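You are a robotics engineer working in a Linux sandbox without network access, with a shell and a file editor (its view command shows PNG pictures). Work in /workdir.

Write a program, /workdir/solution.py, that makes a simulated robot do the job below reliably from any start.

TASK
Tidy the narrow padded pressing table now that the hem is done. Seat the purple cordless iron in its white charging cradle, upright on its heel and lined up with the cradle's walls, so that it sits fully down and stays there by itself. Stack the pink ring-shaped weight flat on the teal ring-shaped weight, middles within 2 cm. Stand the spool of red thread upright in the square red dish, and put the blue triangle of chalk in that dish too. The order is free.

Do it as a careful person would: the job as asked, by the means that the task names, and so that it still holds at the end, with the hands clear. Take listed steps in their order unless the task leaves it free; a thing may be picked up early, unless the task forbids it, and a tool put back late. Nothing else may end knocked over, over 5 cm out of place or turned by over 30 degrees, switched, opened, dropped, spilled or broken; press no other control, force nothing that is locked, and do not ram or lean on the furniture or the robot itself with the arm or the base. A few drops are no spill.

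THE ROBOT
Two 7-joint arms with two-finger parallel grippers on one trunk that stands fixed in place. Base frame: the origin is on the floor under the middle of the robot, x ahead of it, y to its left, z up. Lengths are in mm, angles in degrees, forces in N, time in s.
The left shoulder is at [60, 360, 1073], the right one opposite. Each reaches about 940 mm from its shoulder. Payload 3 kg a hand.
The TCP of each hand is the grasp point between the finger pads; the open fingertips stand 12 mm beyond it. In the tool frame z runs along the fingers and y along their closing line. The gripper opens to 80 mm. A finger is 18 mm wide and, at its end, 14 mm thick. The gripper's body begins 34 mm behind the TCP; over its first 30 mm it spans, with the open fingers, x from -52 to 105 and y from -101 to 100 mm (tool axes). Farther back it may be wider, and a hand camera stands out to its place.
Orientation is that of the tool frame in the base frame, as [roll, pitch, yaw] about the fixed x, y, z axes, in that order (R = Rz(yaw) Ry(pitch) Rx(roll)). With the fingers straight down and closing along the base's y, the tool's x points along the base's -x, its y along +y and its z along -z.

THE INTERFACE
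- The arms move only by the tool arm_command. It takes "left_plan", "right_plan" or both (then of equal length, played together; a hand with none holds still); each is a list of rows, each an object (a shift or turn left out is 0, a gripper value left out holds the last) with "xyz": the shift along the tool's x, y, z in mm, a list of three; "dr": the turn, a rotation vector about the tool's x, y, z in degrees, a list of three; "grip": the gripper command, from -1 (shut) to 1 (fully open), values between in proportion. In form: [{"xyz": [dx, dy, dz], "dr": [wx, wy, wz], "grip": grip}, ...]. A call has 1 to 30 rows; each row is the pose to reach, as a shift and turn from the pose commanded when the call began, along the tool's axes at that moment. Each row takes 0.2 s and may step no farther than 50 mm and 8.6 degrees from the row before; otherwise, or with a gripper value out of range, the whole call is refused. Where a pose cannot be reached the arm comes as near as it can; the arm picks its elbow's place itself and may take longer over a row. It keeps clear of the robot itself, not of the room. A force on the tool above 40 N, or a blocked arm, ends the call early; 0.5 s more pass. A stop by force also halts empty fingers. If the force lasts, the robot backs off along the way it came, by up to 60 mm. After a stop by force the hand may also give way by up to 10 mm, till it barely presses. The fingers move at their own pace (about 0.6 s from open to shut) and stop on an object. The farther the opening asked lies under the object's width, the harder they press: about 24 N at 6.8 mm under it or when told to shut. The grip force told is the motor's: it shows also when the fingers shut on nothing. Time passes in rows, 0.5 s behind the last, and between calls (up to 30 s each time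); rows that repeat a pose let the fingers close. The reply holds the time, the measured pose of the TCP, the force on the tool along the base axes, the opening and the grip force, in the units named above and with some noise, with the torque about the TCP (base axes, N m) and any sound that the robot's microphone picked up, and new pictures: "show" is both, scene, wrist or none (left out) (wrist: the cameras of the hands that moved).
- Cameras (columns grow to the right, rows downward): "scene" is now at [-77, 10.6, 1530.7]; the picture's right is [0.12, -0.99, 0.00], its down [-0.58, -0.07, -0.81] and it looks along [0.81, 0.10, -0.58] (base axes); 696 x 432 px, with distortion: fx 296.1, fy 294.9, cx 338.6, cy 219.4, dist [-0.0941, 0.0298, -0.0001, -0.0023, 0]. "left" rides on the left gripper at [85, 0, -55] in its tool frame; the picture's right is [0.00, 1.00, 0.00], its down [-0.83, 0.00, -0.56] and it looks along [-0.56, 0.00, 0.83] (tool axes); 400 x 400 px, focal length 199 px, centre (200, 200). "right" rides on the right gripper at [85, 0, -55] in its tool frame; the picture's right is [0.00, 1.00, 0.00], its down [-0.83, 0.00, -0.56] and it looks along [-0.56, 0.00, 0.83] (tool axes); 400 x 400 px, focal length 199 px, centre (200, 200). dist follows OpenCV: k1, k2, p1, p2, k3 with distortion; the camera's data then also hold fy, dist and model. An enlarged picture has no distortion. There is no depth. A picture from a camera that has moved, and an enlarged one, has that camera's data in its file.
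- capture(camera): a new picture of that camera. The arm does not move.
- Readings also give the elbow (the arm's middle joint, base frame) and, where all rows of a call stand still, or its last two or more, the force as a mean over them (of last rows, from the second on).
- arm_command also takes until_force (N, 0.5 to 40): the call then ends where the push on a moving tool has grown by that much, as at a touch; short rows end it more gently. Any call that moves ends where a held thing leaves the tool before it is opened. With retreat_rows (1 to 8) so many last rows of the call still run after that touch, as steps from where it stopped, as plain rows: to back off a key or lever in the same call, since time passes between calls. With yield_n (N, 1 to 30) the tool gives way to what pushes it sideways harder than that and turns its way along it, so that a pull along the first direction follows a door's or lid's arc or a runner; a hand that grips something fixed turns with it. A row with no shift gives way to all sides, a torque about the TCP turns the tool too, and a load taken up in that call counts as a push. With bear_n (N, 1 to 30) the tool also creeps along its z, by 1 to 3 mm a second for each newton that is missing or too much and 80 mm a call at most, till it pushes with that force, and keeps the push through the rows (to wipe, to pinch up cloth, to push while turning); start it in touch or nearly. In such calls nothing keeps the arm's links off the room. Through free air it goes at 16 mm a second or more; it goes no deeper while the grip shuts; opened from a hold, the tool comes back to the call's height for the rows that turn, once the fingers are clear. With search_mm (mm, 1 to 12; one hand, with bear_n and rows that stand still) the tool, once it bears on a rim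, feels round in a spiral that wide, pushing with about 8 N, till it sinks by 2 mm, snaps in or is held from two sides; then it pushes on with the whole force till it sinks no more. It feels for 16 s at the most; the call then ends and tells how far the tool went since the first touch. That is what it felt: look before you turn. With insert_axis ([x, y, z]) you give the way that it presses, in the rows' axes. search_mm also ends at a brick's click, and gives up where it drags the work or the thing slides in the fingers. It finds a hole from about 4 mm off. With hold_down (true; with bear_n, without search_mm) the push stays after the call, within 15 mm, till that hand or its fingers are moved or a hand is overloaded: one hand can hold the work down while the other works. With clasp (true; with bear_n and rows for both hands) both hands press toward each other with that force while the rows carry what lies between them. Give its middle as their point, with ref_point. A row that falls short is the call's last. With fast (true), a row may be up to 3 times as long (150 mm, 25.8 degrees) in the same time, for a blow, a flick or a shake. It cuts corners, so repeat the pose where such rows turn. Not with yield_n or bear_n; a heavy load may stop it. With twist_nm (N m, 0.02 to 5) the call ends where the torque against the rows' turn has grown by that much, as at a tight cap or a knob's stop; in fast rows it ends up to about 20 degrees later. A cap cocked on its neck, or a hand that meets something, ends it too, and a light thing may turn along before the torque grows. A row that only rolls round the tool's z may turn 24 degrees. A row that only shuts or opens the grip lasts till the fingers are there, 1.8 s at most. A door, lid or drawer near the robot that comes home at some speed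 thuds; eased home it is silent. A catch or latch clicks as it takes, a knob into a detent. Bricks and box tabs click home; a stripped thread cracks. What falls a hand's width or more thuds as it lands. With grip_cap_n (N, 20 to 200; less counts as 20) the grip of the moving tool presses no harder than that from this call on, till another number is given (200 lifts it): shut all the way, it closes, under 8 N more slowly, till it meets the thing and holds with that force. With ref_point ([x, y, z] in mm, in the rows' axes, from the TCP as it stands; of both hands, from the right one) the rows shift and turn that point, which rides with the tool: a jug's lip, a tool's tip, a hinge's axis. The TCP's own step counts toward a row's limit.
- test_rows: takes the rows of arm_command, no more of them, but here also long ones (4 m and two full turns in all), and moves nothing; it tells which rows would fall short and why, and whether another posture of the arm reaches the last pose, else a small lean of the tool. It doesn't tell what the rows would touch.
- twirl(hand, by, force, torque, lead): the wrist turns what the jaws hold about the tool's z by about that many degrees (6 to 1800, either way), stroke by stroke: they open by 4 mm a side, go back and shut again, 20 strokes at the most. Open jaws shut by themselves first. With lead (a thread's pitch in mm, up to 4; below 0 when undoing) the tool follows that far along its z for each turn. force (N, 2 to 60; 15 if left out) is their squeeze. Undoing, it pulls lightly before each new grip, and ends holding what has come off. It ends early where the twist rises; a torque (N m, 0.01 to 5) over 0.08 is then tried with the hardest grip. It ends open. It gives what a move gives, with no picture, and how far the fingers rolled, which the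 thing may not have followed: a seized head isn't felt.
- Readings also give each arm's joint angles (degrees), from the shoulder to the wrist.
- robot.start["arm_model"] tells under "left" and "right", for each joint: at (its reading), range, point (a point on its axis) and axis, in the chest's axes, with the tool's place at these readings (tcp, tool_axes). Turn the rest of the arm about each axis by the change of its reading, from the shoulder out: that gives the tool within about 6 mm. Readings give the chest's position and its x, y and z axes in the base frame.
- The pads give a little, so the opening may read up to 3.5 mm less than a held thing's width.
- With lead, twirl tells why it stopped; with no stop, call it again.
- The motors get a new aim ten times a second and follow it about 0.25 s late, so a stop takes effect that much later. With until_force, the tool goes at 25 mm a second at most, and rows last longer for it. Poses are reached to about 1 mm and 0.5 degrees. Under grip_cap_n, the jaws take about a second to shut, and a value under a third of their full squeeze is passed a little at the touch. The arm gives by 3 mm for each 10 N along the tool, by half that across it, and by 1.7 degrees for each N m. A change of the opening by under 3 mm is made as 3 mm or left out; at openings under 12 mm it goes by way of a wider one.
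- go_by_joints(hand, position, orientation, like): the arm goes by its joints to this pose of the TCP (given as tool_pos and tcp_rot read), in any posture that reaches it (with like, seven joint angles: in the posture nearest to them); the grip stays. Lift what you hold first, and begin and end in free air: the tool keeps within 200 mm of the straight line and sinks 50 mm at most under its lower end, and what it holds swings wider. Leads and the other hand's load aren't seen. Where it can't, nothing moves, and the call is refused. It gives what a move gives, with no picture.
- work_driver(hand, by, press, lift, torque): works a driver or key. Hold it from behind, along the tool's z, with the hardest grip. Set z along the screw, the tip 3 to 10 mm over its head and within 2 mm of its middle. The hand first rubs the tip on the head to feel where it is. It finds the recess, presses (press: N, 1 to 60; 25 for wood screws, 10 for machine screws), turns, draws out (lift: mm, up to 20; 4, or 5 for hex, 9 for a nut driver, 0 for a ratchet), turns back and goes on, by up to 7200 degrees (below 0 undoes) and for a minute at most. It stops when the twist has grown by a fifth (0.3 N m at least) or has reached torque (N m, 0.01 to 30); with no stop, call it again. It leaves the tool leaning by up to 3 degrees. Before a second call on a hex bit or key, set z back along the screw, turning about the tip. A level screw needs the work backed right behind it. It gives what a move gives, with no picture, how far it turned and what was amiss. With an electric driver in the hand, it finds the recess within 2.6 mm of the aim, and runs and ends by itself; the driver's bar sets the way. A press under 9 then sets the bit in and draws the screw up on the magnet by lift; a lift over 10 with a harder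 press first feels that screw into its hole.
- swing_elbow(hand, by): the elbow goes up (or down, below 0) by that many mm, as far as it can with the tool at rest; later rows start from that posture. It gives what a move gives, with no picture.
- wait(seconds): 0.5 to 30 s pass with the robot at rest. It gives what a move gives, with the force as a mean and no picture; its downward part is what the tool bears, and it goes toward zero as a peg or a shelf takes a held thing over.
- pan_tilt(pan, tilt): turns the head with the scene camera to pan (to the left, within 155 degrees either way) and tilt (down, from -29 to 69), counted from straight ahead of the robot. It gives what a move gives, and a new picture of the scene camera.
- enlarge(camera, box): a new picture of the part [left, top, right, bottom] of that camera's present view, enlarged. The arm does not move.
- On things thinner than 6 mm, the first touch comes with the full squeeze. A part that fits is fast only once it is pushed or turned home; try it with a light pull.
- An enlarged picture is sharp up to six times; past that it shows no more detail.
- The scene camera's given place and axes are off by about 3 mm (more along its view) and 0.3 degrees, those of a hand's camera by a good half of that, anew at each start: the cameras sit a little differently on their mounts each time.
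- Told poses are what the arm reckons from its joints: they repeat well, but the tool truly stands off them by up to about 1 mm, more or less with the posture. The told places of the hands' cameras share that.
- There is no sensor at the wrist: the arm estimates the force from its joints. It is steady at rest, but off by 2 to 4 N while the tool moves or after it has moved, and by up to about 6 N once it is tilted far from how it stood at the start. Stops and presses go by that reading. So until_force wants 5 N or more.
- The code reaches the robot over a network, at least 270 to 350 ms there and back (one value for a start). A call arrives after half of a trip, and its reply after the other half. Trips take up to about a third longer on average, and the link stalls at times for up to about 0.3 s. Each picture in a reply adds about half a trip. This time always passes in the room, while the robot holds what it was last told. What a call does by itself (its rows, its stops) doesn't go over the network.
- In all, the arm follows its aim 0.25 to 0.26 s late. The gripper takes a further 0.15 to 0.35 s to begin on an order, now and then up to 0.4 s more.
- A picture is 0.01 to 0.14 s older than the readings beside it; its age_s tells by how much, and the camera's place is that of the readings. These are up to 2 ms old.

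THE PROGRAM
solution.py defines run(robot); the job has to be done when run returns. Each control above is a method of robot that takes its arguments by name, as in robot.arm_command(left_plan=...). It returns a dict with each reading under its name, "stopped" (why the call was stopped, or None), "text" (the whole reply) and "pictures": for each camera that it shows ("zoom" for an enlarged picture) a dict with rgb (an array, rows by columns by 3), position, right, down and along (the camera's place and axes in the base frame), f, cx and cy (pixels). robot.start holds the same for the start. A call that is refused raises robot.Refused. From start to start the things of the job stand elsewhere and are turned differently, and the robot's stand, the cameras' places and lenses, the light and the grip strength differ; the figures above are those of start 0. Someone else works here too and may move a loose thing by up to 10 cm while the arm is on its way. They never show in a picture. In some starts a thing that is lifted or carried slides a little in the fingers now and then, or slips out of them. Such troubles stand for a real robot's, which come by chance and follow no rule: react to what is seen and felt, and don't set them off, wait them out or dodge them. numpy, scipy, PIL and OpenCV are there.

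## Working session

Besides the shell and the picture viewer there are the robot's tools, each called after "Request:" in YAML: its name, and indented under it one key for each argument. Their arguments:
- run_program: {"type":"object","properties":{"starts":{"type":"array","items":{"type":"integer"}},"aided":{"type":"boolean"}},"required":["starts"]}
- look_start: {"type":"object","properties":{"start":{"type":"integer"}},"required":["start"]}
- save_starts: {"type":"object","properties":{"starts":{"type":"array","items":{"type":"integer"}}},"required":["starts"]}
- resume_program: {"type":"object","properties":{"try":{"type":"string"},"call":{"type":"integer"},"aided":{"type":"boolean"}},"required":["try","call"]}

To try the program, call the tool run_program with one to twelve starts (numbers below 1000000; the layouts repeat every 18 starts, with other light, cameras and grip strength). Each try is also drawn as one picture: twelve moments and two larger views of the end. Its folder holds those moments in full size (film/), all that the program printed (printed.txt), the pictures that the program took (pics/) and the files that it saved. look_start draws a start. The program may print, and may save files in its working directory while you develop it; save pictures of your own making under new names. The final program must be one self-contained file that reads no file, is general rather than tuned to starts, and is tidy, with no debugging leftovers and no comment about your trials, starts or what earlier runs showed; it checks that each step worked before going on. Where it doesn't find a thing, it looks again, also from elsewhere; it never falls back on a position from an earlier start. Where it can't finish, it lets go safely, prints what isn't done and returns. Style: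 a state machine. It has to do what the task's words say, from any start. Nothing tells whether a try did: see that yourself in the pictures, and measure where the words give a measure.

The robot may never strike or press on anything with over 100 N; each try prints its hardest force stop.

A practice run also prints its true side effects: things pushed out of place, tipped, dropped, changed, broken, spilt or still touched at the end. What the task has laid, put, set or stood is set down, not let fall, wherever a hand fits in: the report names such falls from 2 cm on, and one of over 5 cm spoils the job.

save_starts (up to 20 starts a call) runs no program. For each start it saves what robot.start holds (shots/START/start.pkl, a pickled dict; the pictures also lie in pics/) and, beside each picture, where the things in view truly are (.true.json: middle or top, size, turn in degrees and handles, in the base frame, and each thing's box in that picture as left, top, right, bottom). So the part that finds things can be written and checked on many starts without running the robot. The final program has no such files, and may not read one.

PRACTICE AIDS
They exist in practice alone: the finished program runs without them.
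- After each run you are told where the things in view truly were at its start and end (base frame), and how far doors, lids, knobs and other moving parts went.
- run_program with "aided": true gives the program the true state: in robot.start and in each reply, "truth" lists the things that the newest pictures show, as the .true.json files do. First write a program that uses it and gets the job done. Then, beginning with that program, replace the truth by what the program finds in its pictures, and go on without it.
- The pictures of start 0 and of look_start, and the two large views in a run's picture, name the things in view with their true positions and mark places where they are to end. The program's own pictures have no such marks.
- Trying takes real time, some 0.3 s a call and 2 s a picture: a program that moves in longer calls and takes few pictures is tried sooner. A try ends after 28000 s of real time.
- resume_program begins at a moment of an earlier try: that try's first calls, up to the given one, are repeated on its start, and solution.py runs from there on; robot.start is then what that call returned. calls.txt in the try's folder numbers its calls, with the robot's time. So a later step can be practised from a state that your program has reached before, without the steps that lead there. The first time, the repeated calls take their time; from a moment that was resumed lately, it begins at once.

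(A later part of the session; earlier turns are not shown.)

Request:
run_program:
  starts: [3,4,5,6,7,8]
  aided: true

```text
start 3: the program ran to its end; ended at 123 s after 59 calls; force stops 0; side effects: none; picture: runs/009_start3/film.png
truly, at the start (base frame, mm): cordless iron middle [594.0, -89.0, 1022.0], turned -89.0 degrees; iron charging base top [791.0, 19.0, 927.0], turned -89.0 degrees; pattern weight middle [500.0, 85.0, 904.0], turned -25.0 degrees; pattern weight middle [614.0, 31.0, 904.0], turned -178.0 degrees; thread spool middle [433.0, -68.0, 923.0], turned 56.0 degrees; red sorting dish middle [325.0, -29.0, 909.0], turned 101.0 degrees; tailors chalk middle [346.0, 95.0, 901.0], turned -17.0 degrees; door magnet middle [826.0, -432.0, 1240.0], turned -89.0 degrees; cordless iron heat dial middle [594.0, -104.0, 982.0], turned to 0.0 degrees (shut 0.0, open 180.0); iron charging base middle [791.0, 19.0, 919.0], turned -89.0 degrees; thimble middle [325.0, -133.0, 909.0], turned -89.0 degrees; left locker left door middle [833.0, -454.0, 825.0], turned to 0.0 degrees (shut 0.0, open 100.0)
truly, at the end (base frame, mm): cordless iron middle [791.0, 15.0, 1052.0], turned -89.0 degrees; iron charging base top [791.0, 19.0, 927.0], turned -89.0 degrees; pattern weight middle [614.0, 31.0, 918.0], turned -22.0 degrees; pattern weight middle [614.0, 31.0, 904.0], turned -178.0 degrees; thread spool middle [306.0, -31.0, 927.0], turned 60.0 degrees; red sorting dish middle [326.0, -28.0, 909.0], turned 101.0 degrees; tailors chalk middle [417.0, 65.0, 901.0], turned -44.0 degrees; thimble middle [325.0, -133.0, 909.0], turned -89.0 degrees; door magnet middle [826.0, -432.0, 1240.0], turned -89.0 degrees
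truly, parts that move: cordless iron heat dial turns from 0 (shut) to 180 (open) degrees: 0 at the start, 0 to 0 on the way, 0 at the end; left locker left door turns from 0 (shut) to 100 (open) degrees: 0 at the start, 0 to 0 on the way, 0 at the end; left table leaf turns from 0 (shut) to 90 (open) degrees: -0 at the start, -0 to -0 on the way, -0 at the end; treadle top right drawer slides from 0 (shut) to 240 (open) mm: 0 at the start, 0 to 0 on the way, 0 at the end; right table leaf turns from 0 (shut) to 90 (open) degrees: -0 at the start, -0 to -0 on the way, -0 at the end
halk [382.0, 70.0, 901.0] -> [404.0, 56.0, 901.0] -17.0 0 tcp [383.0, 69.9, 910.6] w 52.0 t 50.3
grip 0.0 21.8 [0.4, 0.3, 0.1]
## chalk up tailors chalk [404.0, 56.0, 901.0] -> [417.0, 65.0, 901.0] -44.0 0 tcp [381.4, 69.8, 931.2] w 0.0 t 54.1
move right [341.7 -25.8 910. ] err [0.2 0.2 3.1] ang 0.1 F [0.6, 0.6, 0.5] T [-0.04, -0.04, -0.25] w 0.0 21.9 q [11.1, -3.6, 39.3, 148.9, 4.0, 34.1, 36.0] stopped in row 10 (right hand): the force on the tool changed by as much as was asked; the commanded pose now lies on the row's line, as far along as the tool got
grip 8.0 0.1 [0.4, 1.1, -0.3]
grip 27.0 31.2 [0.3, 0.0, 1.7]
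## spool up thread spool [433.0, -68.0, 923.0] -> [435.0, -68.0, 943.0] 61.0 1 tcp [433.2, -68.4, 958.8] w 27.0 t 78.2
## spool up2 thread spool [435.0, -68.0, 943.0] -> [436.0, -68.0, 958.0] 61.0 1 tcp [433.4, -67.9, 973.6] w 27.0 t 79.6
## spool mid thread spool [436.0, -68.0, 958.0] -> [370.0, -50.0, 958.0] 61.0 0 tcp [368.3, -50.6, 974.0] w 27.0 t 81.4
## spool over thread spool [370.0, -50.0, 958.0] -> [305.0, -32.0, 958.0] 61.0 1 tcp [303.1, -32.7, 974.4] w 27.0 t 83.2
move right [303.4 -32.4 938. ] err [-0.   0.8  5. ] ang 0.2 F [0.7, -0.2, 0.5] T [-0.01, -0.04, -0.22] w 26.9 31.2 q [16.6, -14.6, 38.5, 152.9, 14.3, 39.3, 43.1] stopped in row 10 (right hand): the force on the tool changed by as much as was asked; the commanded pose now lies on the row's line, as far along as the tool got
## spool down thread spool [306.0, -32.0, 959.0] -> [306.0, -31.0, 927.0] 60.0 0 tcp [303.4, -31.6, 943.0] w 26.9 t 87.5
grip 34.9 0.0 [0.5, -0.1, 0.7]
grip 58.8 30.7 [-0.7, -0.9, 0.5]
## ring up w0 [500.0, 85.0, 904.0] -> [500.0, 85.0, 924.0] -22.0 0 tcp [500.2, 84.9, 931.8] w 58.8 t 106.5
## ring up2 w0 [500.0, 85.0, 924.0] -> [499.0, 85.0, 934.0] -22.0 0 tcp [499.5, 85.0, 941.7] w 58.8 t 107.8
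## ring mid w0 [499.0, 85.0, 934.0] -> [557.0, 58.0, 934.0] -22.0 0 tcp [556.9, 58.7, 942.0] w 58.8 t 109.5
## ring over w0 [557.0, 58.0, 934.0] -> [614.0, 30.0, 934.0] -22.0 0 tcp [614.5, 30.3, 941.3] w 58.8 t 111.5
move left [614.  31. 922.] err [0.  0.3 3.8] ang 0.1 F [0.2, 1.2, -2.8] T [-0.04, 0.02, -0.01] w 58.8 30.7 q [13.4, 27.2, 19.1, 104.8, -11.1, 49.9, 37.7] stopped in row 6 (left hand): the force on the tool changed by as much as was asked; the commanded pose now lies on the row's line, as far along as the tool got
## ring down w0 [613.0, 30.0, 935.0] -> [613.0, 31.0, 918.0] -22.0 0 tcp [614.0, 31.3, 925.8] w 58.8 t 115.1
grip 67.0 0.1 [0.6, 1.2, -0.1]

start 4: the program ran to its end; ended at 122 s after 59 calls; force stops 0; side effects: none; picture: runs/009_start4/film.png
truly, at the start (base frame, mm): cordless iron middle [539.0, -66.0, 1022.0], turned -92.0 degrees; iron charging base top [742.0, 31.0, 927.0], turned -92.0 degrees; pattern weight middle [464.0, 93.0, 904.0], turned 82.0 degrees; pattern weight middle [596.0, 108.0, 904.0], turned 126.0 degrees; thread spool middle [459.0, -84.0, 923.0], turned -150.0 degrees; red sorting dish middle [301.0, 5.0, 909.0], turned -92.0 degrees; tailors chalk middle [282.0, 99.0, 901.0], turned -116.0 degrees; door magnet middle [751.0, -422.0, 1240.0], turned -92.0 degrees; cordless iron heat dial middle [538.0, -81.0, 982.0], turned to 0.0 degrees (shut 0.0, open 180.0); iron charging base middle [742.0, 31.0, 919.0], turned -92.0 degrees
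truly, at the end (base frame, mm): cordless iron middle [742.0, 27.0, 1052.0], turned -91.0 degrees; iron charging base top [742.0, 31.0, 927.0], turned -92.0 degrees; pattern weight middle [595.0, 109.0, 918.0], turned 82.0 degrees; pattern weight middle [596.0, 108.0, 904.0], turned 126.0 degrees; thread spool middle [279.0, 6.0, 927.0], turned -150.0 degrees; red sorting dish middle [301.0, 5.0, 909.0], turned -92.0 degrees; tailors chalk middle [320.0, -1.0, 905.0], turned -122.0 degrees; door magnet middle [751.0, -422.0, 1240.0], turned -92.0 degrees; thimble middle [268.0, -94.0, 909.0], turned -92.0 degrees
truly, parts that move: cordless iron heat dial turns from 0 (shut) to 180 (open) degrees: 0 at the start, 0 to 0 on the way, 0 at the end; right table leaf turns from 0 (shut) to 90 (open) degrees: -0 at the start, -0 to -0 on the way, -0 at the end; left table leaf turns from 0 (shut) to 90 (open) degrees: -0 at the start, -0 to -0 on the way, -0 at the end; treadle top right drawer slides from 0 (shut) to 240 (open) mm: 0 at the start, 0 to 0 on the way, 0 at the end
] ang 0.3 F [-0.4, 0.0, 1.7] T [-0.03, -0.04, -0.15] w 37.0 28.8 q [14.1, -2.4, 41.0, 147.4, 2.6, 34.2, 54.8] stopped in row 10 (right hand): the force on the tool changed by as much as was asked; the commanded pose now lies on the row's line, as far along as the tool got
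## chalk down tailors chalk [320.0, 0.0, 936.0] -> [320.0, -1.0, 905.0] -122.0 0 tcp [318.0, 4.4, 914.6] w 37.0 t 61.2
grip 44.9 0.0 [-0.8, -0.2, 1.4]
grip 31.0 29.1 [-0.9, -0.1, 0.8]
## spool up thread spool [459.0, -84.0, 923.0] -> [459.0, -84.0, 943.0] -150.0 0 tcp [458.8, -84.3, 958.8] w 31.0 t 78.0
## spool up2 thread spool [459.0, -84.0, 943.0] -> [459.0, -83.0, 959.0] -150.0 0 tcp [458.6, -83.3, 974.9] w 31.0 t 79.4
## spool mid thread spool [459.0, -83.0, 959.0] -> [370.0, -40.0, 957.0] -150.0 0 tcp [369.1, -40.1, 973.2] w 31.0 t 81.6
## spool over thread spool [370.0, -40.0, 957.0] -> [278.0, 6.0, 958.0] -150.0 0 tcp [277.5, 6.1, 974.5] w 31.0 t 83.8
move right [278.    5.8 938. ] err [ 1.2 -0.2  4.7] ang 0.1 F [-0.1, 0.6, 0.7] T [-0.13, -0.21, -0.07] w 31.0 29.2 q [21.0, -11.0, 39.1, 149.7, 10.9, 39.5, 51.0] stopped in row 9 (right hand): the force on the tool changed by as much as was asked; the commanded pose now lies on the row's line, as far along as the tool got
## spool down thread spool [278.0, 6.0, 957.0] -> [279.0, 6.0, 927.0] -150.0 0 tcp [279.2, 5.6, 942.7] w 31.0 t 87.9
grip 38.9 0.0 [-0.2, 0.5, 0.3]
grip 63.1 29.4 [0.0, -0.3, 0.7]
## ring up w0 [464.0, 93.0, 904.0] -> [463.0, 93.0, 924.0] 82.0 0 tcp [463.7, 93.2, 932.1] w 63.1 t 107.0
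## ring up2 w0 [463.0, 93.0, 924.0] -> [463.0, 93.0, 934.0] 82.0 0 tcp [464.0, 93.1, 941.4] w 63.1 t 108.2
## ring mid w0 [463.0, 93.0, 934.0] -> [530.0, 101.0, 935.0] 82.0 0 tcp [530.3, 101.2, 942.6] w 63.1 t 109.9
## ring over w0 [530.0, 101.0, 935.0] -> [596.0, 107.0, 934.0] 82.0 0 tcp [596.6, 107.6, 941.6] w 63.1 t 111.7
move left [596. 108. 922.] err [ 0.1 -0.1  3.6] ang 0.1 F [0.3, 0.1, -3.3] T [-0.08, 0.25, -0.04] w 63.1 28.4 q [10.9, 18.6, 14.8, 117.3, -6.5, 44.9, 29.5] stopped in row 5 (left hand): the force on the tool changed by as much as was asked; the commanded pose now lies on the row's line, as far along as the tool got
## ring down w0 [594.0, 107.0, 934.0] -> [595.0, 108.0, 918.0] 82.0 0 tcp [596.1, 107.9, 925.6] w 63.1 t 115.1
grip 71.3 0.1 [0.2, -1.1, -0.8]
move left [ 430  380 1250] err [-2.4 -2.7 -0.4] ang 0.4 F [-1.2, 0.5, -0.4] T [-0.08, 0.02, -0.15] w 71.3 0.0 q [-0.3, -33.8, -1.8, 124.9, -0.9, 88.5, -1.5] None

start 5: the program ran to its end; ended at 125 s after 59 calls; force stops 0; side effects: none; picture: runs/009_start5/film.png
truly, at the start (base frame, mm): cordless iron middle [606.0, -5.0, 1022.0], turned -87.0 degrees; iron charging base top [799.0, 110.0, 927.0], turned -87.0 degrees; pattern weight middle [452.0, 153.0, 904.0], turned -160.0 degrees; pattern weight middle [665.0, 119.0, 904.0], turned 146.0 degrees; thread spool middle [503.0, -43.0, 923.0], turned 55.0 degrees; red sorting dish middle [408.0, 26.0, 909.0], turned 87.0 degrees; tailors chalk middle [346.0, 123.0, 901.0], turned -26.0 degrees; cordless iron heat dial middle [607.0, -20.0, 982.0], turned to 0.0 degrees (shut 0.0, open 180.0); thimble middle [339.0, -58.0, 909.0], turned -87.0 degrees; door magnet middle [850.0, -340.0, 1240.0], turned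 -87.0 degrees; left leaf's pull-out prop middle [671.0, 77.0, 834.0], slid to 0.0 (shut 0.0, open 160.0); iron charging base middle [799.0, 110.0, 919.0], turned -87.0 degrees
truly, at the end (base frame, mm): cordless iron middle [797.0, 106.0, 1052.0], turned -85.0 degrees; iron charging base top [799.0, 110.0, 927.0], turned -87.0 degrees; pattern weight middle [665.0, 119.0, 918.0], turned -159.0 degrees; pattern weight middle [665.0, 119.0, 904.0], turned 146.0 degrees; thread spool middle [385.0, 28.0, 927.0], turned 59.0 degrees; red sorting dish middle [408.0, 28.0, 909.0], turned 88.0 degrees; tailors chalk middle [396.0, 148.0, 901.0], turned -26.0 degrees; thimble middle [339.0, -58.0, 909.0], turned -87.0 degrees; door magnet middle [850.0, -340.0, 1240.0], turned -87.0 degrees
truly, parts that move: cordless iron heat dial turns from 0 (shut) to 180 (open) degrees: 0 at the start, 0 to 0 on the way, 0 at the end; left leaf's pull-out prop slides from 0 (shut) to 160 (open) mm: 0 at the start, 0 to 0 on the way, 0 at the end; left table leaf turns from 0 (shut) to 90 (open) degrees: -0 at the start, -0 to -0 on the way, -0 at the end; treadle top right drawer slides from 0 (shut) to 240 (open) mm: 0 at the start, 0 to 0 on the way, 0 at the end; right table leaf turns from 0 (shut) to 90 (open) degrees: -0 at the start, -0 to -0 on the way, -0 at the end
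052.0] -86.0 0 tcp [781.1, 129.5, 1055.9] w 54.3 t 30.5
grip 64.4 0.1 [2.5, -0.8, -2.3]
## chalk at tailors chalk [346.0, 123.0, 901.0] -> [396.0, 148.0, 901.0] -26.0 0 tcp [345.1, 123.8, 910.8] w 52.4 t 51.1
grip 0.0 21.2 [0.4, 0.4, 1.0]
move right [425.   25.1 910. ] err [ 0.4 -0.7  4.1] ang 0.1 F [-0.6, -0.1, 1.5] T [0.01, -0.19, 0.02] w 0.0 21.1 q [4.2, 14.0, 42.1, 130.6, -14.8, 39.8, 59.8] stopped in row 9 (right hand): the force on the tool changed by as much as was asked; the commanded pose now lies on the row's line, as far along as the tool got
grip 8.1 0.0 [-0.6, 0.2, 1.2]
grip 27.7 27.6 [0.4, 0.2, 0.4]
## spool up thread spool [503.0, -43.0, 923.0] -> [504.0, -43.0, 943.0] 55.0 0 tcp [503.2, -42.5, 959.3] w 27.7 t 80.7
## spool up2 thread spool [504.0, -43.0, 943.0] -> [503.0, -43.0, 957.0] 55.0 1 tcp [503.1, -42.9, 973.7] w 27.7 t 81.9
## spool mid thread spool [503.0, -43.0, 957.0] -> [444.0, -8.0, 957.0] 55.0 1 tcp [443.5, -7.2, 973.1] w 27.7 t 83.8
## spool over thread spool [444.0, -8.0, 957.0] -> [385.0, 28.0, 958.0] 55.0 0 tcp [385.2, 28.7, 975.0] w 27.7 t 85.6
move right [385.   29.2 938. ] err [-0.3 -0.2  5. ] ang 0.3 F [0.8, 0.0, 1.2] T [0.11, 0.1, 0.12] w 26.9 27.2 q [7.2, 5.1, 43.0, 134.6, -5.2, 42.0, 53.8] stopped in row 9 (right hand): the force on the tool changed by as much as was asked; the commanded pose now lies on the row's line, as far along as the tool got
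## spool down thread spool [386.0, 30.0, 957.0] -> [385.0, 29.0, 927.0] 59.0 0 tcp [384.7, 29.0, 943.0] w 26.9 t 89.8
grip 35.0 0.1 [0.8, 0.0, 0.7]
grip 59.4 26.8 [0.0, -0.4, 1.5]
## ring up w0 [452.0, 153.0, 904.0] -> [451.0, 153.0, 923.0] -159.0 0 tcp [451.4, 153.0, 931.8] w 59.4 t 107.9
## ring up2 w0 [451.0, 153.0, 923.0] -> [453.0, 153.0, 934.0] -159.0 0 tcp [452.2, 153.0, 942.4] w 59.4 t 109.2
## ring mid w0 [453.0, 153.0, 934.0] -> [558.0, 136.0, 933.0] -159.0 0 tcp [558.5, 135.8, 941.0] w 59.4 t 111.4
## ring over w0 [558.0, 136.0, 933.0] -> [665.0, 119.0, 933.0] -159.0 0 tcp [665.1, 118.8, 942.0] w 59.4 t 113.7
move left [665. 119. 922.] err [0.4 0.1 4.5] ang 0.1 F [-0.5, -0.5, -0.2] T [0.01, -0.12, 0.05] w 59.4 26.6 q [6.4, 27.9, 17.1, 103.1, -10.4, 50.4, 28.2] stopped in row 6 (left hand): the force on the tool changed by as much as was asked; the commanded pose now lies on the row's line, as far along as the tool got
## ring down w0 [665.0, 119.0, 934.0] -> [665.0, 119.0, 918.0] -159.0 0 tcp [665.4, 119.1, 926.5] w 59.4 t 117.4
grip 67.2 0.0 [-0.5, -0.5, 2.6]

start 6: the program ran to its end; ended at 121 s after 59 calls; force stops 0; side effects: none; picture: runs/009_start6/film.png
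truly, at the start (base frame, mm): cordless iron middle [551.0, -21.0, 1022.0], turned -87.0 degrees; iron charging base top [746.0, 91.0, 927.0], turned -87.0 degrees; pattern weight middle [430.0, 152.0, 904.0], turned -153.0 degrees; pattern weight middle [616.0, 90.0, 904.0], turned 36.0 degrees; thread spool middle [471.0, 40.0, 923.0], turned -76.0 degrees; red sorting dish middle [289.0, 23.0, 909.0], turned 68.0 degrees; tailors chalk middle [270.0, 151.0, 901.0], turned -144.0 degrees; cordless iron heat dial middle [552.0, -36.0, 982.0], turned to 0.0 degrees (shut 0.0, open 180.0); door magnet middle [790.0, -359.0, 1240.0], turned -87.0 degrees; iron charging base middle [746.0, 91.0, 919.0], turned -87.0 degrees; thimble middle [283.0, -70.0, 909.0], turned -87.0 degrees; drop-leaf table middle [678.0, 53.0, 463.0], turned -87.0 degrees
truly, at the end (base frame, mm): cordless iron middle [745.0, 86.0, 1052.0], turned -86.0 degrees; iron charging base top [746.0, 91.0, 927.0], turned -87.0 degrees; pattern weight middle [615.0, 89.0, 918.0], turned -158.0 degrees; pattern weight middle [616.0, 90.0, 904.0], turned 36.0 degrees; thread spool middle [268.0, 32.0, 927.0], turned -75.0 degrees; red sorting dish middle [289.0, 23.0, 909.0], turned 68.0 degrees; tailors chalk middle [304.0, 11.0, 905.0], turned -141.0 degrees; door magnet middle [790.0, -359.0, 1240.0], turned -87.0 degrees; thimble middle [283.0, -70.0, 909.0], turned -87.0 degrees
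truly, parts that move: cordless iron heat dial turns from 0 (shut) to 180 (open) degrees: 0 at the start, 0 to 0 on the way, 0 at the end; right leaf's pull-out prop slides from 0 (shut) to 160 (open) mm: 0 at the start, 0 to 0 on the way, 0 at the end; left table leaf turns from 0 (shut) to 90 (open) degrees: -0 at the start, -0 to -0 on the way, -0 at the end; treadle top right drawer slides from 0 (shut) to 240 (open) mm: 0 at the start, 0 to 0 on the way, 0 at the end
## chalk over tailors chalk [287.0, 81.0, 935.0] -> [305.0, 11.0, 935.0] -141.0 0 tcp [305.4, 16.9, 945.6] w 36.5 t 58.1
move right [304.8  16.6 910. ] err [-0.9  0.2  5.4] ang 0.2 F [-0.5, 2.1, 1.6] T [-0.19, -0.05, 0.22] w 36.5 28.7 q [5.9, -2.3, 51.5, 146.7, 2.9, 34.8, 76.9] stopped in row 10 (right hand): the force on the tool changed by as much as was asked; the commanded pose now lies on the row's line, as far along as the tool got
## chalk down tailors chalk [305.0, 11.0, 936.0] -> [304.0, 11.0, 905.0] -141.0 0 tcp [303.9, 16.8, 915.4] w 36.5 t 62.3
grip 44.5 0.1 [-0.3, 2.0, 0.7]
grip 29.8 28.6 [-0.6, 2.2, 1.4]
## spool up thread spool [471.0, 40.0, 923.0] -> [471.0, 40.0, 943.0] -75.0 0 tcp [471.1, 39.9, 959.3] w 29.8 t 78.0
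## spool up2 thread spool [471.0, 40.0, 943.0] -> [471.0, 40.0, 957.0] -75.0 0 tcp [471.0, 39.7, 973.6] w 29.8 t 79.1
## spool mid thread spool [471.0, 40.0, 957.0] -> [370.0, 36.0, 957.0] -75.0 0 tcp [369.2, 36.1, 973.8] w 29.8 t 81.4
## spool over thread spool [370.0, 36.0, 957.0] -> [268.0, 31.0, 958.0] -75.0 0 tcp [267.5, 31.2, 974.7] w 29.8 t 83.6
move right [267.7  31.6 938. ] err [-0.1  0.4  5.7] ang 0.4 F [0.4, 2.0, 0.3] T [-0.25, 0.0, 0.23] w 29.8 29.0 q [13.1, -9.1, 49.7, 146.6, 11.0, 39.7, 54.4] stopped in row 9 (right hand): the force on the tool changed by as much as was asked; the commanded pose now lies on the row's line, as far along as the tool got
## spool down thread spool [268.0, 31.0, 957.0] -> [268.0, 32.0, 927.0] -75.0 0 tcp [267.6, 32.0, 943.7] w 29.8 t 87.6
grip 37.8 0.0 [0.4, 1.8, -0.3]
grip 58.9 28.9 [0.4, 1.0, 1.5]
## ring up w0 [430.0, 152.0, 904.0] -> [429.0, 152.0, 924.0] -158.0 0 tcp [429.9, 152.4, 932.3] w 58.9 t 105.6
## ring up2 w0 [429.0, 152.0, 924.0] -> [429.0, 151.0, 934.0] -158.0 0 tcp [429.9, 151.6, 941.6] w 58.9 t 106.8
## ring mid w0 [429.0, 151.0, 934.0] -> [523.0, 120.0, 935.0] -158.0 0 tcp [523.4, 120.7, 942.5] w 58.9 t 108.7
## ring over w0 [523.0, 120.0, 935.0] -> [615.0, 90.0, 934.0] -158.0 0 tcp [615.9, 90.2, 941.9] w 58.9 t 110.7
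move left [616.  90. 922.] err [-0.4 -0.3  4.1] ang 0.4 F [-0.6, 1.8, -1.9] T [-0.26, 0.1, 0.08] w 58.9 29.0 q [9.6, 22.8, 17.4, 111.1, -9.1, 47.7, 31.8] stopped in row 5 (left hand): the force on the tool changed by as much as was asked; the commanded pose now lies on the row's line, as far along as the tool got
## ring down w0 [615.0, 90.0, 934.0] -> [615.0, 89.0, 918.0] -158.0 0 tcp [615.6, 89.7, 926.1] w 58.9 t 113.9
grip 66.9 0.0 [-0.6, 1.8, 0.8]

start 7: the program ran to its end; ended at 121 s after 59 calls; force stops 0; side effects: none; picture: runs/009_start7/film.png
truly, at the start (base frame, mm): cordless iron middle [546.0, -78.0, 1022.0], turned -87.0 degrees; iron charging base top [740.0, 35.0, 927.0], turned -87.0 degrees; pattern weight middle [410.0, -17.0, 904.0], turned -25.0 degrees; pattern weight middle [599.0, 101.0, 904.0], turned -43.0 degrees; thread spool middle [448.0, -126.0, 923.0], turned -170.0 degrees; red sorting dish middle [289.0, -22.0, 909.0], turned 28.0 degrees; tailors chalk middle [264.0, 72.0, 901.0], turned -178.0 degrees; cordless iron heat dial middle [546.0, -93.0, 982.0], turned to 0.0 degrees (shut 0.0, open 180.0); thimble middle [278.0, -129.0, 909.0], turned -87.0 degrees; iron charging base middle [740.0, 35.0, 919.0], turned -87.0 degrees
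truly, at the end (base frame, mm): cordless iron middle [741.0, 32.0, 1052.0], turned -86.0 degrees; iron charging base top [740.0, 35.0, 927.0], turned -87.0 degrees; pattern weight middle [599.0, 101.0, 918.0], turned -25.0 degrees; pattern weight middle [599.0, 101.0, 904.0], turned -43.0 degrees; thread spool middle [270.0, -33.0, 927.0], turned -172.0 degrees; red sorting dish middle [290.0, -22.0, 909.0], turned 28.0 degrees; tailors chalk middle [304.0, -14.0, 905.0], turned -152.0 degrees; door magnet middle [787.0, -415.0, 1240.0], turned -87.0 degrees; thimble middle [278.0, -129.0, 909.0], turned -87.0 degrees
truly, parts that move: cordless iron heat dial turns from 0 (shut) to 180 (open) degrees: 0 at the start, 0 to 0 on the way, 0 at the end; left table leaf turns from 0 (shut) to 90 (open) degrees: -0 at the start, -0 to -0 on the way, -0 at the end; treadle top right drawer slides from 0 (shut) to 240 (open) mm: 0 at the start, 0 to 0 on the way, 0 at the end
halk [283.0, 29.0, 935.0] -> [305.0, -14.0, 935.0] -152.0 1 tcp [305.0, -14.1, 945.7] w 37.1 t 56.3
move right [304. -14. 910.] err [0.4 0.4 5.9] ang 0.3 F [2.3, 1.9, 2.1] T [-0.21, 0.45, -0.06] w 37.1 27.7 q [15.9, -6.7, 39.9, 151.1, 7.7, 34.5, 21.0] stopped in row 10 (right hand): the force on the tool changed by as much as was asked; the commanded pose now lies on the row's line, as far along as the tool got
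## chalk down tailors chalk [303.0, -15.0, 935.0] -> [304.0, -14.0, 905.0] -152.0 0 tcp [304.4, -13.6, 915.9] w 37.1 t 60.6
grip 45.2 0.0 [2.2, 1.9, 1.5]
grip 28.9 27.7 [0.4, 2.3, 1.8]
## spool up thread spool [448.0, -126.0, 923.0] -> [449.0, -125.0, 943.0] -170.0 0 tcp [448.2, -125.5, 958.9] w 28.9 t 75.4
## spool up2 thread spool [449.0, -125.0, 943.0] -> [449.0, -127.0, 958.0] -171.0 0 tcp [448.6, -126.6, 973.8] w 28.9 t 76.8
## spool mid thread spool [449.0, -127.0, 958.0] -> [359.0, -79.0, 958.0] -171.0 0 tcp [358.5, -79.3, 973.5] w 28.9 t 79.0
## spool over thread spool [359.0, -79.0, 958.0] -> [270.0, -33.0, 958.0] -171.0 0 tcp [269.8, -33.1, 973.9] w 28.9 t 81.1
move right [269.7 -32.8 938. ] err [0.  0.1 4.8] ang 0.2 F [-0.4, 0.6, 1.9] T [-0.13, 0.0, -0.09] w 28.9 28.3 q [18.6, -19.5, 41.4, 156.2, 19.8, 40.1, 42.9] stopped in row 10 (right hand): the force on the tool changed by as much as was asked; the commanded pose now lies on the row's line, as far along as the tool got
## spool down thread spool [271.0, -32.0, 958.0] -> [270.0, -33.0, 927.0] -171.0 0 tcp [269.7, -32.7, 942.8] w 28.9 t 85.4
grip 36.7 0.0 [-0.3, 0.2, 0.9]
grip 59.7 28.2 [-0.3, 0.0, 0.6]
## ring up w0 [410.0, -17.0, 904.0] -> [411.0, -17.0, 924.0] -25.0 0 tcp [410.6, -17.2, 932.1] w 59.7 t 104.5
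## ring up2 w0 [411.0, -17.0, 924.0] -> [410.0, -17.0, 934.0] -25.0 0 tcp [409.7, -16.9, 942.2] w 59.7 t 105.6
## ring mid w0 [410.0, -17.0, 934.0] -> [505.0, 42.0, 934.0] -25.0 0 tcp [505.2, 41.9, 941.8] w 59.7 t 107.8
## ring over w0 [505.0, 42.0, 934.0] -> [598.0, 101.0, 934.0] -25.0 0 tcp [598.3, 101.0, 942.0] w 59.7 t 109.9
move left [599. 101. 922.] err [-0.3  0.1  3.5] ang 0.0 F [1.3, -0.6, -2.6] T [0.11, 0.25, 0.16] w 59.7 27.4 q [7.4, 19.8, 19.1, 116.1, -8.9, 45.5, 31.7] stopped in row 6 (left hand): the force on the tool changed by as much as was asked; the commanded pose now lies on the row's line, as far along as the tool got
## ring down w0 [599.0, 101.0, 934.0] -> [599.0, 101.0, 918.0] -25.0 0 tcp [598.7, 101.1, 925.5] w 59.7 t 113.4
grip 67.5 0.1 [1.2, -0.5, 0.5]

start 8: the program ran to its end; ended at 126 s after 59 calls; force stops 0; side effects: none; picture: runs/009_start8/film.png
truly, at the start (base frame, mm): cordless iron middle [577.0, -24.0, 1022.0], turned -87.0 degrees; iron charging base top [772.0, 89.0, 927.0], turned -87.0 degrees; pattern weight middle [408.0, 135.0, 904.0], turned 90.0 degrees; pattern weight middle [618.0, 118.0, 904.0], turned 62.0 degrees; thread spool middle [458.0, 17.0, 923.0], turned 16.0 degrees; red sorting dish middle [334.0, 28.0, 909.0], turned -87.0 degrees; tailors chalk middle [328.0, 140.0, 901.0], turned -99.0 degrees; cordless iron heat dial middle [578.0, -39.0, 982.0], turned to 0.0 degrees (shut 0.0, open 180.0); door magnet middle [817.0, -361.0, 1240.0], turned -87.0 degrees; iron charging base middle [772.0, 89.0, 919.0], turned -87.0 degrees
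truly, at the end (base frame, mm): cordless iron middle [772.0, 85.0, 1052.0], turned -86.0 degrees; iron charging base top [772.0, 89.0, 927.0], turned -87.0 degrees; pattern weight middle [618.0, 117.0, 918.0], turned 90.0 degrees; pattern weight middle [618.0, 118.0, 904.0], turned 62.0 degrees; thread spool middle [311.0, 27.0, 927.0], turned 15.0 degrees; red sorting dish middle [335.0, 28.0, 909.0], turned -87.0 degrees; tailors chalk middle [354.0, 23.0, 905.0], turned -119.0 degrees; door magnet middle [817.0, -361.0, 1240.0], turned -87.0 degrees; thimble middle [309.0, -74.0, 909.0], turned -87.0 degrees
truly, parts that move: cordless iron heat dial turns from 0 (shut) to 180 (open) degrees: 0 at the start, 0 to 0 on the way, 0 at the end; left leaf's pull-out prop slides from 0 (shut) to 160 (open) mm: 0 at the start, 0 to 0 on the way, 0 at the end; left table leaf turns from 0 (shut) to 90 (open) degrees: -0 at the start, -0 to -0 on the way, -0 at the end; treadle top right drawer slides from 0 (shut) to 240 (open) mm: 0 at the start, 0 to 0 on the way, 0 at the end
t 58.8
## chalk over tailors chalk [342.0, 81.0, 937.0] -> [355.0, 24.0, 936.0] -117.0 0 tcp [351.1, 28.5, 945.5] w 36.7 t 60.4
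move right [351.   28.9 910. ] err [-0.4  0.5  5. ] ang 0.4 F [0.9, 2.0, 3.2] T [-0.44, -0.05, -0.04] w 36.7 27.9 q [20.5, 4.7, 32.4, 139.6, -3.8, 36.5, 53.2] stopped in row 9 (right hand): the force on the tool changed by as much as was asked; the commanded pose now lies on the row's line, as far along as the tool got
## chalk down tailors chalk [354.0, 24.0, 936.0] -> [354.0, 24.0, 905.0] -118.0 0 tcp [350.6, 29.4, 915.0] w 36.7 t 64.8
grip 44.7 0.0 [-0.8, 2.9, 1.6]
grip 29.9 28.4 [-2.1, 1.5, 1.9]
## spool up thread spool [458.0, 17.0, 923.0] -> [457.0, 18.0, 944.0] 16.0 0 tcp [457.5, 17.4, 959.2] w 29.9 t 80.5
## spool up2 thread spool [457.0, 18.0, 944.0] -> [458.0, 18.0, 959.0] 15.0 0 tcp [458.0, 17.2, 974.7] w 29.9 t 81.8
## spool mid thread spool [458.0, 18.0, 959.0] -> [385.0, 22.0, 958.0] 15.0 0 tcp [385.7, 21.3, 973.5] w 29.9 t 83.6
## spool over thread spool [385.0, 22.0, 958.0] -> [311.0, 28.0, 958.0] 15.0 0 tcp [312.0, 27.0, 973.2] w 29.9 t 85.5
move right [312.   26.8 938. ] err [-0.6 -0.5  4.6] ang 0.1 F [1.3, 2.3, 2.5] T [-0.44, 0.32, 0.04] w 29.9 28.0 q [23.3, -3.8, 33.8, 143.5, 3.5, 39.7, 54.6] stopped in row 10 (right hand): the force on the tool changed by as much as was asked; the commanded pose now lies on the row's line, as far along as the tool got
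## spool down thread spool [312.0, 28.0, 959.0] -> [311.0, 27.0, 927.0] 15.0 0 tcp [311.4, 26.3, 942.6] w 29.9 t 89.9
grip 38.0 0.1 [1.0, 2.6, 1.5]
grip 63.7 27.7 [0.9, 0.4, -0.2]
## ring up w0 [408.0, 135.0, 904.0] -> [407.0, 135.0, 924.0] 90.0 0 tcp [407.5, 135.2, 932.2] w 63.7 t 108.8
## ring up2 w0 [407.0, 135.0, 924.0] -> [409.0, 135.0, 933.0] 90.0 0 tcp [409.0, 134.7, 941.4] w 63.7 t 110.1
## ring mid w0 [409.0, 135.0, 933.0] -> [513.0, 127.0, 934.0] 90.0 0 tcp [512.8, 127.3, 942.2] w 63.7 t 112.4
## ring over w0 [513.0, 127.0, 934.0] -> [618.0, 118.0, 934.0] 90.0 0 tcp [618.1, 118.2, 942.1] w 63.7 t 114.6
move left [618. 118. 922.] err [ 0.3 -0.8  4. ] ang 0.1 F [-0.7, 0.5, -1.8] T [-0.02, -0.03, 0.19] w 63.7 27.2 q [7.8, 21.1, 16.5, 113.7, -8.2, 46.1, 29.0] stopped in row 6 (left hand): the force on the tool changed by as much as was asked; the commanded pose now lies on the row's line, as far along as the tool got
## ring down w0 [618.0, 118.0, 934.0] -> [618.0, 117.0, 918.0] 90.0 0 tcp [618.3, 117.2, 926.0] w 63.7 t 118.3
grip 71.8 0.0 [-0.3, 0.3, 1.2]
```

```bash
cd /workdir; grep -hE "^## chalk" runs/009_start3/printed.txt runs/009_start5/printed.txt | cut -c1-170; echo; grep -hE "^## iron" runs/009_start[3-8]/printed.txt | grep -E "over|down|free" | cut -c1-170; cat runs/009_start3/calls.txt | sed -n 18,26p
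```

```text
## chalk pre50 tailors chalk [346.0, 95.0, 901.0] -> [382.0, 70.0, 901.0] -17.0 0 tcp [345.0, 95.4, 961.1] w 52.0 t 46.6
## chalk at tailors chalk [382.0, 70.0, 901.0] -> [404.0, 56.0, 901.0] -17.0 0 tcp [383.0, 69.9, 910.6] w 52.0 t 50.3
## chalk up tailors chalk [404.0, 56.0, 901.0] -> [417.0, 65.0, 901.0] -44.0 0 tcp [381.4, 69.8, 931.2] w 0.0 t 54.1
## chalk at tailors chalk [346.0, 123.0, 901.0] -> [396.0, 148.0, 901.0] -26.0 0 tcp [345.1, 123.8, 910.8] w 52.4 t 51.1

## iron over cordless iron [694.0, -36.0, 1080.0] -> [792.0, 16.0, 1077.0] -89.0 0 tcp [774.7, 38.0, 1080.6] w 54.1 t 24.6
## iron down cordless iron [792.0, 16.0, 1077.0] -> [790.0, 17.0, 1052.0] -89.0 0 tcp [773.5, 38.7, 1055.8] w 54.1 t 28.0
## iron over cordless iron [641.0, -19.0, 1080.0] -> [742.0, 29.0, 1080.0] -92.0 0 tcp [726.8, 51.9, 1083.2] w 54.1 t 24.4
## iron down cordless iron [742.0, 29.0, 1080.0] -> [742.0, 28.0, 1052.0] -91.0 0 tcp [726.5, 50.6, 1054.8] w 54.1 t 27.9
## iron over cordless iron [702.0, 51.0, 1079.0] -> [800.0, 107.0, 1079.0] -85.0 1 tcp [782.8, 128.4, 1082.6] w 54.6 t 27.0
## iron down cordless iron [800.0, 107.0, 1079.0] -> [798.0, 108.0, 1052.0] -86.0 0 tcp [781.1, 129.5, 1055.9] w 54.3 t 30.5
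## iron over cordless iron [649.0, 34.0, 1081.0] -> [746.0, 89.0, 1080.0] -86.0 1 tcp [728.4, 110.2, 1082.7] w 54.1 t 25.9
## iron down cordless iron [746.0, 89.0, 1080.0] -> [746.0, 88.0, 1052.0] -86.0 0 tcp [729.1, 109.4, 1054.1] w 54.1 t 29.3
## iron over cordless iron [644.0, -23.0, 1079.0] -> [741.0, 32.0, 1079.0] -87.0 0 tcp [722.7, 53.3, 1082.4] w 54.2 t 23.4
## iron down cordless iron [741.0, 32.0, 1079.0] -> [741.0, 33.0, 1052.0] -87.0 0 tcp [723.5, 54.3, 1055.7] w 54.2 t 26.9
## iron over cordless iron [675.0, 31.0, 1080.0] -> [772.0, 86.0, 1080.0] -86.0 0 tcp [754.2, 107.1, 1082.4] w 54.1 t 26.3
## iron down cordless iron [772.0, 86.0, 1080.0] -> [773.0, 87.0, 1052.0] -86.0 0 tcp [755.4, 108.1, 1055.1] w 54.1 t 30.0
18 39.1 s capture
19 43.0 s arm_command
20 45.2 s arm_command
21 46.6 s arm_command
22 50.3 s arm_command
23 52.6 s arm_command
24 54.1 s arm_command
25 55.3 s arm_command
26 56.9 s arm_command
```

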